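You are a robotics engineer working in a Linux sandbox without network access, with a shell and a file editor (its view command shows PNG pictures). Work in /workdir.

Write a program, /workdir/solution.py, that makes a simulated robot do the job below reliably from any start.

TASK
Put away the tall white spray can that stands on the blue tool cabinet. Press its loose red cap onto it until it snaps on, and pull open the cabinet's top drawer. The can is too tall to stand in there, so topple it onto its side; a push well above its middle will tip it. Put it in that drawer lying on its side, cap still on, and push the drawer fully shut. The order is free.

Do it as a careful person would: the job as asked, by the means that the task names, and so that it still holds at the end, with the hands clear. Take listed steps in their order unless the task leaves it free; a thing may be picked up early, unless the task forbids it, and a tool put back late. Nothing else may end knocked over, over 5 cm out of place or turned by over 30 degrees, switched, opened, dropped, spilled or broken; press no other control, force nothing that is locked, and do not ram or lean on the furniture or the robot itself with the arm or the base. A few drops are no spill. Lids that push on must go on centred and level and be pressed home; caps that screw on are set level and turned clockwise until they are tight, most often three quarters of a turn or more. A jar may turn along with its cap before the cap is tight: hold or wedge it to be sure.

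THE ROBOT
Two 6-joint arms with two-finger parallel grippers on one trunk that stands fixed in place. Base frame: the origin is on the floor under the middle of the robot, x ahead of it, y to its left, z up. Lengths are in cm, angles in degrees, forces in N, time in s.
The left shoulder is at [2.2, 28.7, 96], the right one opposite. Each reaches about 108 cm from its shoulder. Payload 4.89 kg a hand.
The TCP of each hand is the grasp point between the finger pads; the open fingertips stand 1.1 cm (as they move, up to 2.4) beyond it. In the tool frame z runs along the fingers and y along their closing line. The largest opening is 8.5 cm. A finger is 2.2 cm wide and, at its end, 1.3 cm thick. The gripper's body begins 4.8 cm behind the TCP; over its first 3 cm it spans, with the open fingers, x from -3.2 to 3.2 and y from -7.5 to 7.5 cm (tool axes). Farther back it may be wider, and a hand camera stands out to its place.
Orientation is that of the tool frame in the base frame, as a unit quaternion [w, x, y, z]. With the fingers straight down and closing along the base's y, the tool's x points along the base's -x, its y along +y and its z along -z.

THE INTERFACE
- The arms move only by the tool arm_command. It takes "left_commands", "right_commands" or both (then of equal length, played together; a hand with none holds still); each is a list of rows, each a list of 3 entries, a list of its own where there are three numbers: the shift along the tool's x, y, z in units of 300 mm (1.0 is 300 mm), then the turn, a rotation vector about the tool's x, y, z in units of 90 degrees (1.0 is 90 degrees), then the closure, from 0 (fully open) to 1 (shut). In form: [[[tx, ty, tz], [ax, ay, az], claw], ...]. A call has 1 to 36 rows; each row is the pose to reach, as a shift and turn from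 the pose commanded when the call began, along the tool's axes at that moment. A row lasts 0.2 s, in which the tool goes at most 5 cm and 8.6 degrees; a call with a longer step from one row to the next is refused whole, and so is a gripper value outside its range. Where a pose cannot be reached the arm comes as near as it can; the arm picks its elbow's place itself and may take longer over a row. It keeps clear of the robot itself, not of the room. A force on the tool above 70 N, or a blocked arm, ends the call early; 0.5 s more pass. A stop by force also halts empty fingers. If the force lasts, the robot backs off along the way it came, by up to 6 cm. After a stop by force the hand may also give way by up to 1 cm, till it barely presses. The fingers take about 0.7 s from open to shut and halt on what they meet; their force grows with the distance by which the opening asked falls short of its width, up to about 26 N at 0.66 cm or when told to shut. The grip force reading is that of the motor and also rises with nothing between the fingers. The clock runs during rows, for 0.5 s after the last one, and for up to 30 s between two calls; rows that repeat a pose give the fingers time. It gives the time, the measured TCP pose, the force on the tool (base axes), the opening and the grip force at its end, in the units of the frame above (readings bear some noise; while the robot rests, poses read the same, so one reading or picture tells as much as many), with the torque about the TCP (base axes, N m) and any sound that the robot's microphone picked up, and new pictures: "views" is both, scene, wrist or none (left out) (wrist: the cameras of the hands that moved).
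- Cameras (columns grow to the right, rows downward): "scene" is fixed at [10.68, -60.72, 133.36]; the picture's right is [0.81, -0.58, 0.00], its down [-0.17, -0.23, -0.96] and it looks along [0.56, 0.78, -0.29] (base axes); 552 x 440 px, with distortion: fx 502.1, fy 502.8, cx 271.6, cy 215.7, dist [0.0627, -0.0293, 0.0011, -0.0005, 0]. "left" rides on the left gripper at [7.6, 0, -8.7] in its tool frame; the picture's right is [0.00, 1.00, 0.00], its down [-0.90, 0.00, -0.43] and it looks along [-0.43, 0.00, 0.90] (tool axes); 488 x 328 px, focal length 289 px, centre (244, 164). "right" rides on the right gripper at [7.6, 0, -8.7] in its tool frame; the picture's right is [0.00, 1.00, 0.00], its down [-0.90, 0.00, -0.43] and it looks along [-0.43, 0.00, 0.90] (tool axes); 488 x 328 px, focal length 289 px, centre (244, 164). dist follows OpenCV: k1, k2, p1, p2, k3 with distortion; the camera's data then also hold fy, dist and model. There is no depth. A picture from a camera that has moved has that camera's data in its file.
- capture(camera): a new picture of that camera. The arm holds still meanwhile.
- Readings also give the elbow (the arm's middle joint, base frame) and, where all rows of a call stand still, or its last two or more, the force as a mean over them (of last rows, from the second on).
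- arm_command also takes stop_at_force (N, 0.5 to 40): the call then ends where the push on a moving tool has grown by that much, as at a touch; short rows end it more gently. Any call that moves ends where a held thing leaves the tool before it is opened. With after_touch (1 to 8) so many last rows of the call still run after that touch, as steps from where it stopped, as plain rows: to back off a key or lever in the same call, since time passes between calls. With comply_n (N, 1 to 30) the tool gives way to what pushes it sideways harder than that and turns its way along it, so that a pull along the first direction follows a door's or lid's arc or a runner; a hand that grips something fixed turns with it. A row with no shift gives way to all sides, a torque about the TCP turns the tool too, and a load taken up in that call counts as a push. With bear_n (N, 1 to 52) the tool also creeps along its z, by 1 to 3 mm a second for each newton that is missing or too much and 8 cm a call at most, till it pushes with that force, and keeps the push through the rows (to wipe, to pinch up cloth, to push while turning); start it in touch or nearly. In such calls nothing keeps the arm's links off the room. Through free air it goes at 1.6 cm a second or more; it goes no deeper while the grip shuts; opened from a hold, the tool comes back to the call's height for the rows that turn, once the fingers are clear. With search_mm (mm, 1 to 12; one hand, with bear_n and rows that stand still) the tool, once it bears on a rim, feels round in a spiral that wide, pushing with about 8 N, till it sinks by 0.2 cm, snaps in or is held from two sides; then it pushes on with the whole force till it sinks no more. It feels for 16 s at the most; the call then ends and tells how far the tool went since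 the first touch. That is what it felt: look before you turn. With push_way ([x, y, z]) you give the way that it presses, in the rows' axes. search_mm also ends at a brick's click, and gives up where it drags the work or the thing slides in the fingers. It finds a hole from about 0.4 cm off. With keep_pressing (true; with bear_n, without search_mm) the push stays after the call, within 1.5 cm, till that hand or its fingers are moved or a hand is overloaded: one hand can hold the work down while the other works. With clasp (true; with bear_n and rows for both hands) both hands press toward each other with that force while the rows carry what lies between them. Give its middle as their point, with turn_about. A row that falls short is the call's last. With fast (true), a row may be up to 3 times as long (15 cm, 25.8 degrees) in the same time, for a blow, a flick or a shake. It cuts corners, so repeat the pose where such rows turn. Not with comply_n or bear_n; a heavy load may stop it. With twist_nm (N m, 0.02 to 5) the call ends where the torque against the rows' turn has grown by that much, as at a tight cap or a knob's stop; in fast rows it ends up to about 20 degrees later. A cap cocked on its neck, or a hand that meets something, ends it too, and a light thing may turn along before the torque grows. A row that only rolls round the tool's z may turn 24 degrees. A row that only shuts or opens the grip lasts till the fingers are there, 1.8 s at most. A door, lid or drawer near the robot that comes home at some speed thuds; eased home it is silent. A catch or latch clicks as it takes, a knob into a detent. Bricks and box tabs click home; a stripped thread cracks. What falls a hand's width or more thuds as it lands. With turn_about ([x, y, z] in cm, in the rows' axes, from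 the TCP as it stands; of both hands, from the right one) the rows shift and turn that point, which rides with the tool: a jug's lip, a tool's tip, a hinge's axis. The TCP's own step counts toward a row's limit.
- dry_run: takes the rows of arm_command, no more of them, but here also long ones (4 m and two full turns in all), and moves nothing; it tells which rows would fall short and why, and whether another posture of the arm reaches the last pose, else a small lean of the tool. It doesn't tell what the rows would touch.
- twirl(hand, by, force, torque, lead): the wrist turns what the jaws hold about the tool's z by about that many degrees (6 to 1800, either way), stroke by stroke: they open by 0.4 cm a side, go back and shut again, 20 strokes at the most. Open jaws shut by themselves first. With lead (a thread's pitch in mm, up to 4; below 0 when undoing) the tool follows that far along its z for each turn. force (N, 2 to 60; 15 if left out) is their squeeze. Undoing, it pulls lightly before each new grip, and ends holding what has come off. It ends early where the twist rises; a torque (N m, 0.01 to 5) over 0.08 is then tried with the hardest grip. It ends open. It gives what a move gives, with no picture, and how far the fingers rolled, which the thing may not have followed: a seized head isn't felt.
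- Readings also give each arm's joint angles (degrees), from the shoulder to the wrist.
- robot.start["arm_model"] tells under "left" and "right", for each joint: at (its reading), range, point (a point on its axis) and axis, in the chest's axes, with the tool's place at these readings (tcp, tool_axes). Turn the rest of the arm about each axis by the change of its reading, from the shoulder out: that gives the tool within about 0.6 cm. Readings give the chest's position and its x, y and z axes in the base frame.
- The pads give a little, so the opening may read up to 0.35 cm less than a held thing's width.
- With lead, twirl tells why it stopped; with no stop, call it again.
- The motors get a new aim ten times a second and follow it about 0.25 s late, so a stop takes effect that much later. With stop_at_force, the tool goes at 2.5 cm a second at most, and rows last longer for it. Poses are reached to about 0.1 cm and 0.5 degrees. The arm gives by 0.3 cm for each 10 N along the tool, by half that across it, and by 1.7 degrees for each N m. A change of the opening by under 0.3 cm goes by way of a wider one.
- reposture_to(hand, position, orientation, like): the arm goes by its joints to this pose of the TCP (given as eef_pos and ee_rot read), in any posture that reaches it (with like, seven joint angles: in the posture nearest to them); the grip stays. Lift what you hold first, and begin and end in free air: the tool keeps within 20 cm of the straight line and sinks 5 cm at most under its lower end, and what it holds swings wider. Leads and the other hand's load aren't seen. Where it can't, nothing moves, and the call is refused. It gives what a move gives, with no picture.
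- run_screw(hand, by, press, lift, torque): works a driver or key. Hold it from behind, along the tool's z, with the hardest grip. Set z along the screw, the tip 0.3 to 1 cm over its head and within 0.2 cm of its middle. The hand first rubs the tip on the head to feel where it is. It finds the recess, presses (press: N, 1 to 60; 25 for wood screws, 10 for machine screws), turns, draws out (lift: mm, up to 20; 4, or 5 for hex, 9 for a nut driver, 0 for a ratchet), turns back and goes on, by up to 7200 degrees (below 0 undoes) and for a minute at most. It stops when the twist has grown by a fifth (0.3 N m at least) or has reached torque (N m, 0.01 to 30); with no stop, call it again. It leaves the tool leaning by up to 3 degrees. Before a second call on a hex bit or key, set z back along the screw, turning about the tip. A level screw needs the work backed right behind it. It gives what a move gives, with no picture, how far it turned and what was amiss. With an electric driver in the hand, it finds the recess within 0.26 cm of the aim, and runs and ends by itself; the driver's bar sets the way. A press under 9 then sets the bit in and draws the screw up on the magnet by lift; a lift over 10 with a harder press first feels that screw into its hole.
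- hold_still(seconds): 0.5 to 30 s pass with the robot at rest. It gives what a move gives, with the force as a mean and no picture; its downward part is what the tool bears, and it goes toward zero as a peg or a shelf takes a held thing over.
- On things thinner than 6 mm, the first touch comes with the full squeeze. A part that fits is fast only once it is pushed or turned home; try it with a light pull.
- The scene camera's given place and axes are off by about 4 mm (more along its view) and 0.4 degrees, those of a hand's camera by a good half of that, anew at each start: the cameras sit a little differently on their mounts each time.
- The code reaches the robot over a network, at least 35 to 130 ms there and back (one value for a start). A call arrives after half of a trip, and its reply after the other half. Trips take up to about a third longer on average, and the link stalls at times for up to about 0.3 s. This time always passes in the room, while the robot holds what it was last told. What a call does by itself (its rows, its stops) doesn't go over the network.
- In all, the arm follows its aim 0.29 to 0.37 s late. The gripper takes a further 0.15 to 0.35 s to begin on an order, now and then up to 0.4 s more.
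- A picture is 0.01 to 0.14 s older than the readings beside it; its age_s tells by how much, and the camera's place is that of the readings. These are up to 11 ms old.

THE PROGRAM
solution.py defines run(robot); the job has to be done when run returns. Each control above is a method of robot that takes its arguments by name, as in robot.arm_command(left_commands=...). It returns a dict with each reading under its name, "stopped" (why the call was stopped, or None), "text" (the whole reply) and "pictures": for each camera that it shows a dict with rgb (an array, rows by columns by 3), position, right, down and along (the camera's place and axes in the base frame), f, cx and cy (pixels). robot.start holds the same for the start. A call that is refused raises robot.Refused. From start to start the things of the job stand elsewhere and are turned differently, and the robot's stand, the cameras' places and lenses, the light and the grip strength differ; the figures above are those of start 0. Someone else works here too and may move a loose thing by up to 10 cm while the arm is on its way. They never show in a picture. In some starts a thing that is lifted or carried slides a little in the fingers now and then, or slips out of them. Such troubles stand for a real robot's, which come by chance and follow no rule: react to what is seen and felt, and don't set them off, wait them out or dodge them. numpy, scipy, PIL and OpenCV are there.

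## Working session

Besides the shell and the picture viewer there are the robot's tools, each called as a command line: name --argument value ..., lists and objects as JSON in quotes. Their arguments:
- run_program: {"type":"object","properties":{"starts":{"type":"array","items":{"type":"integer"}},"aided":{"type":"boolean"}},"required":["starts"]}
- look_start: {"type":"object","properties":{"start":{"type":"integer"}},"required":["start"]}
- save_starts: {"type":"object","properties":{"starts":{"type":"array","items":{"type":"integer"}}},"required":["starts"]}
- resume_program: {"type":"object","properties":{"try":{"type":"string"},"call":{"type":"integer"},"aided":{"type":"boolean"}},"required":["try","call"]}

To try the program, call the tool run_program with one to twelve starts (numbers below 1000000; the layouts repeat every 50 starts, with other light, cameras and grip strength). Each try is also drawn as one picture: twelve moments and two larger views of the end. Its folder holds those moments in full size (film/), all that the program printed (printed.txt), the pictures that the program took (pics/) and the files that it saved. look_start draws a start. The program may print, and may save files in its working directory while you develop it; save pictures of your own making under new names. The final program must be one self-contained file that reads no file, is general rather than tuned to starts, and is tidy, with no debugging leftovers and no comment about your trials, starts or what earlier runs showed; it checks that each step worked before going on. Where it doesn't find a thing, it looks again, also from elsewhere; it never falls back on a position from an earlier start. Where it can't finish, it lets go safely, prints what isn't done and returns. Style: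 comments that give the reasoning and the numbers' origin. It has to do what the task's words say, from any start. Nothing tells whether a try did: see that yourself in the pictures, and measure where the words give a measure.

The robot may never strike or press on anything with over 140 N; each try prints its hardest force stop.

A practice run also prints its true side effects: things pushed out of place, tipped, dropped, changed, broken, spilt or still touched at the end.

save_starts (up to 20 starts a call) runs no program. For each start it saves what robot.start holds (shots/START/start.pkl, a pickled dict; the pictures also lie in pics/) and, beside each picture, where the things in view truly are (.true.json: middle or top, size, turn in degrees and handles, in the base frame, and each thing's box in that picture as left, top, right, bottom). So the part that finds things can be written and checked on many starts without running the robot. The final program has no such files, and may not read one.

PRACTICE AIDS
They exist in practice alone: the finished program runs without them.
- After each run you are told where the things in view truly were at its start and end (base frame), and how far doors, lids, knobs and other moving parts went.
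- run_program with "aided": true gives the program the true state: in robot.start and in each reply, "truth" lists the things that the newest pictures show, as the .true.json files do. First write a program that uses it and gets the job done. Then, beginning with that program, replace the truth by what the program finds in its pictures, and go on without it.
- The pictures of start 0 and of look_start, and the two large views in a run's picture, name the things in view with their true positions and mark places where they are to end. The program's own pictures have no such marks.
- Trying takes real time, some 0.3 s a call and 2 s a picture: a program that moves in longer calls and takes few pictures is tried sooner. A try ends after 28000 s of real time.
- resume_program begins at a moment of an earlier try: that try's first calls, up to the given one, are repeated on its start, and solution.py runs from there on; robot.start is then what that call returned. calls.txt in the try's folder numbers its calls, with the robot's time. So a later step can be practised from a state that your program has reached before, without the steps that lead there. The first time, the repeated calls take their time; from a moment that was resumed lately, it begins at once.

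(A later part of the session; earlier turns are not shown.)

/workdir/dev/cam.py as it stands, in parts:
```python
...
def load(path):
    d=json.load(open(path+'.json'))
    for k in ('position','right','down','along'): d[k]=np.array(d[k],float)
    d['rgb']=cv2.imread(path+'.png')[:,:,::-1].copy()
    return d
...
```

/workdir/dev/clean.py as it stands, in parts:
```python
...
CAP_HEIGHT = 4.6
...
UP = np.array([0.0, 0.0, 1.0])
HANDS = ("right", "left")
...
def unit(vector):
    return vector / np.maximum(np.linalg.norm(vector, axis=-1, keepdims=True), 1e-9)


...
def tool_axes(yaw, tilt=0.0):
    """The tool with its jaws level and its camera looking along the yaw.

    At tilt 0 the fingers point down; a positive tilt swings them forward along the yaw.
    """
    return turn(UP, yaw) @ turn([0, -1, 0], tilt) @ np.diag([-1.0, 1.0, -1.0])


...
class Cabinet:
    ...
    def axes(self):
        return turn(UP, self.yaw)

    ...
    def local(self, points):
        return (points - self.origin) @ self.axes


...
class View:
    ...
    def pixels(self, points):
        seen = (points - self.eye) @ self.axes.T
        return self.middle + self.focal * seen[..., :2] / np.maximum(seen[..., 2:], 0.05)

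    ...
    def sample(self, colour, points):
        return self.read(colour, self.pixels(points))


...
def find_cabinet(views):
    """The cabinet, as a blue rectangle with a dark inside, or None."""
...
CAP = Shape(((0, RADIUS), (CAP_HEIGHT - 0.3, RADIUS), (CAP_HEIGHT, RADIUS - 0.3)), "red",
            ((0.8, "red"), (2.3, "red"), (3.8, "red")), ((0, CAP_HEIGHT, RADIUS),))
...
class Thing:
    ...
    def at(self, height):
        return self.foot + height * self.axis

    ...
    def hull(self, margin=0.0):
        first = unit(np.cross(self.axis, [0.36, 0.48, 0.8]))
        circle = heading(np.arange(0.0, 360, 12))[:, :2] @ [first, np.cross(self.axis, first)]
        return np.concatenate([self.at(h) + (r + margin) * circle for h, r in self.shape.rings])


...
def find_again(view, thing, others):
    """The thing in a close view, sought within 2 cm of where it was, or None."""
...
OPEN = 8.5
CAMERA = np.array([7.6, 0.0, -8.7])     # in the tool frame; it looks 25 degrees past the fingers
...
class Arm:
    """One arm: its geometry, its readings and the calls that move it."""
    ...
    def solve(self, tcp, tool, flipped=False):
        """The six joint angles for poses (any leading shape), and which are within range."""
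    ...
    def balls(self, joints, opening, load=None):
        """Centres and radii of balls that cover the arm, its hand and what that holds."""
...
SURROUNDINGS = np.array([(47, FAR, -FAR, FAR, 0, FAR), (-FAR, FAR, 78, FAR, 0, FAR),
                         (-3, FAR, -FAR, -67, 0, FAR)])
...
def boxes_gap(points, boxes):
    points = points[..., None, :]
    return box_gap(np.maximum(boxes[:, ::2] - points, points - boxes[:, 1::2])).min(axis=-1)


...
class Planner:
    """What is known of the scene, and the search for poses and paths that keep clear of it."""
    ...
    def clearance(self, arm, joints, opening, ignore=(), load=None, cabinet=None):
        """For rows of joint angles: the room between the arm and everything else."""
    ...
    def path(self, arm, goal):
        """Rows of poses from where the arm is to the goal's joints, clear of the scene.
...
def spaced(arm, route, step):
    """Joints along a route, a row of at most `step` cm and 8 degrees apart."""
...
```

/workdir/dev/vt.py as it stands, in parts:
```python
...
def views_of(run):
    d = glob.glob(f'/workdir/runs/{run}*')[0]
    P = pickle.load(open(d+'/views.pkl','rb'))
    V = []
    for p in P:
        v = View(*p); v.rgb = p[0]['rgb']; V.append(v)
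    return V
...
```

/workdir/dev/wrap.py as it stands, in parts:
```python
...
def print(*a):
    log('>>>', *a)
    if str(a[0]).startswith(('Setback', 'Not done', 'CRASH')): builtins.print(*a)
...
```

```bash
cd /workdir && grep find_cabinet runs/015_start12/log.txt; python3 - <<'EOF'
import sys; sys.path.insert(0,'/workdir/dev')
from vt import *
np.set_printoptions(precision=1,suppress=True,linewidth=170)
V=views_of('015_start12')
class R: start=pickle.load(open('shots/12/start.pkl','rb'))
arms=[Arm(R,h) for h in HANDS]; P=Planner(arms); cab=P.cabinet=find_cabinet(V[:2]); cab.drawn=25.8
for a,v in zip(arms,V[-2:]):
    tool=v.axes.T@np.array([[0,1,0],[-0.9,0,-0.43],[-0.43,0,0.9]]); tool=Rotation.from_matrix(tool).as_matrix()
    a.aim=(v.eye-tool@CAMERA,tool); a.home=a.joints; print(a.aim[0],a.joints)
a=arms[0]
for yaw in (-43.4,136.6):
    g,ok=a.solve(np.array([84.6,-26.8,108]),tool_axes(yaw)); print(g,ok)
    J=spaced(a,[a.joints,g],4.4); print(P.clearance(a,J,OPEN))
    c,r=a.balls(J,OPEN); G=boxes_gap(cab.local(c),SURROUNDINGS)-r; print(G.min(1),G.argmin(1))
print(cab.local(a.base))
EOF
```

```text
    find_cabinet Cabinet(origin=array([75.18564065, -1.95025899,  0.        ]), yaw=-44.58525052998295, drawn=0.0) (1.7s)
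[ 37.9 -21.9 137.2] [ 15.2 -21.3  79.9  79.7  95.7  13.9]
[ 38.  30. 137.] [-16.5 -27.   80.5  66.9  72.5 -51.5]
[ 1.3 45.4 35.3 80.7 90.  44.7] True
[5.2 5.1 4.7 4.6 4.  4.  2.9 2.7 1.  0.3 0.7 1.8 3.3 4.6]
[5.2 5.1 4.7 4.6 4.  4.  2.9 2.7 1.  0.3 0.7 1.8 3.3 4.6] [11 10  9  9  8  8  7  7  6  6  6  6  6  6]
[   1.3   45.4   35.3   80.7   90.  -135.3] True
[4.8 5.2 5.1 4.9 4.4 4.8 4.  3.8 3.4 2.7 2.5 1.1 0.4 0.4 1.  2.2 3.5 4.6]
[4.8 5.2 5.1 4.9 4.4 4.8 4.  3.8 3.4 2.7 2.5 1.1 0.4 0.4 1.  2.2 3.5 4.6] [11 10 10  9  9  9  8  8  7  7  6  6  6  6  6  6  6  6]
[-21.2 -77.1  96. ]
```

View /workdir/runs/015_start12/film.png

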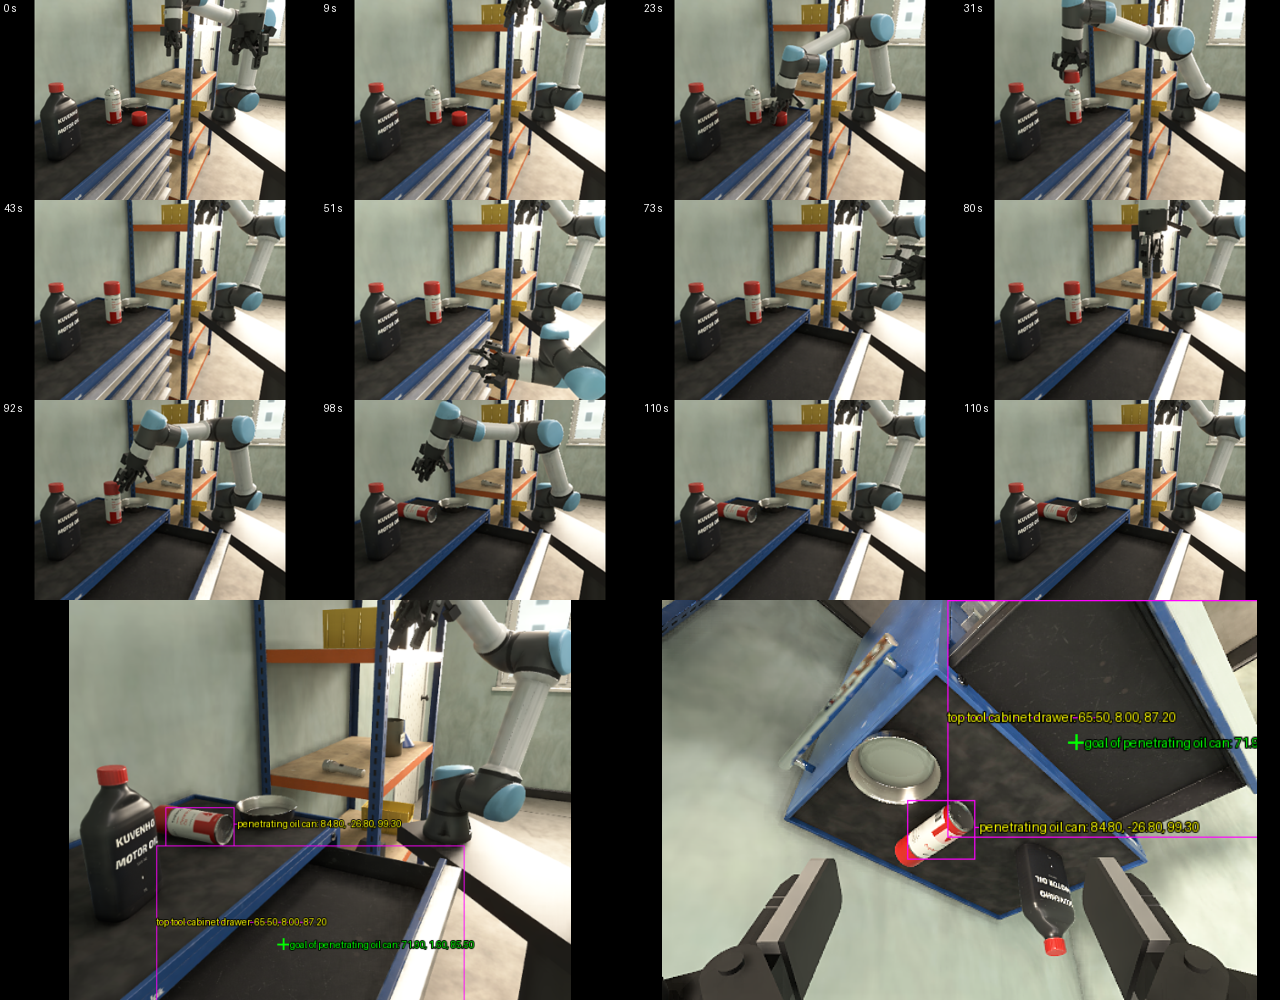

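```bash
cd /workdir && cp -r src dev/src_v1 && python3 - <<'EOF'
import sys; sys.path.insert(0,'/workdir/dev')
from vt import *
def stats(v, cap):
    ends=[(cap.at(CAP_HEIGHT),cap.axis),(cap.foot,-cap.axis)]
    c,n=max(ends,key=lambda e: unit(v.eye-e[0])@e[1])
    facing=unit(v.eye-c)@n
    a=unit(np.cross(n,[0.36,0.48,0.8])); b=np.cross(n,a)
    P=np.array([c+r*(np.cos(t)*a+np.sin(t)*b) for r in (0.6,1.3,2.0) for t in np.radians(np.arange(0,360,20))])
    v.maps['R']=cv2.GaussianBlur(v.rgb[...,0].astype(np.float32),(0,0),0.6)
    d,cl=v.sample('R',P)
    m=np.zeros(v.clear.shape,np.uint8); cv2.fillConvexPoly(m,cv2.convexHull(v.pixels(cap.hull(0.2)).astype(np.int32)),1)
    allv=v.maps['R'][(m>0)&(v.maps['red']>0.5)&(v.clear>0.5)]
    if cl.mean()<0.5 or len(allv)<30: return None
    ref=np.percentile(allv,90)
    return round(float(facing),2), round(float(np.linalg.norm(v.eye-c))), (np.percentile(d[cl>0.5],[20,50,80])/ref).round(2).tolist()
import re
for run,idx,pos in [('015_start1',(0,1,2,3,4),(74.3,-1,96)),('015_start26',(0,1,2,3,4),(60,-12.9,96)),('015_start12',(0,1,2,3,4),(68.3,-16.6,96)),('015_start5',(0,1,2,3,4),(71.7,-10.9,96)),('015_start26',(5,6,7),(59.3,3.1,96)),('015_start4',(-1,-2,-3,-4,-5),(64.3,13.2,96)),('015_start1',(9,10,11),(62.9,-17.9,96))]:
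    V=views_of(run); print(run)
    for i in idx:
        t=find_again(V[i],Thing(CAP,np.array(pos,float),UP),[])
        if t: print('  ',i,round(t.score,2),stats(V[i],t))
EOF
```

```text
015_start1
015_start26
   0 0.94 (0.88, 48, [0.96, 0.97, 0.99])
   1 0.96 (0.75, 56, [0.96, 0.98, 1.0])
   2 0.94 (0.74, 56, [0.96, 0.97, 0.98])
   3 0.94 (0.59, 71, [0.97, 0.99, 1.0])
   4 0.95 (0.77, 18, [0.92, 0.95, 0.98])
015_start12
   0 0.85 (0.8, 52, [0.91, 0.93, 0.95])
   1 0.81 (0.68, 62, [0.91, 0.93, 0.95])
   2 0.84 (0.72, 58, [0.91, 0.92, 0.95])
   3 0.78 (0.54, 78, [0.95, 0.97, 0.99])
   4 0.94 (0.74, 18, [0.9, 0.92, 0.94])
015_start5
   0 0.94 (0.76, 55, [0.87, 0.88, 0.91])
   1 0.95 (0.69, 61, [0.93, 0.94, 0.96])
   2 0.92 (0.65, 64, [0.84, 0.85, 0.88])
   3 0.93 (0.55, 76, [0.96, 0.98, 1.01])
   4 0.95 (0.45, 19, [0.78, 0.82, 0.88])
015_start26
   5 0.85 (0.65, 64, [0.66, 0.72, 0.8])
   6 0.92 (0.68, 61, [0.41, 0.53, 0.72])
   7 0.96 (0.62, 18, [0.51, 0.62, 0.73])
015_start4
   -1 0.9 (0.76, 44, [0.42, 0.52, 0.64])
   -2 0.9 (0.97, 37, [0.33, 0.42, 0.49])
   -3 0.88 (0.74, 49, [0.4, 0.5, 0.63])
   -4 0.95 (0.71, 59, [0.38, 0.56, 0.71])
   -5 0.85 (0.57, 73, [0.58, 0.67, 0.77])
015_start1
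```

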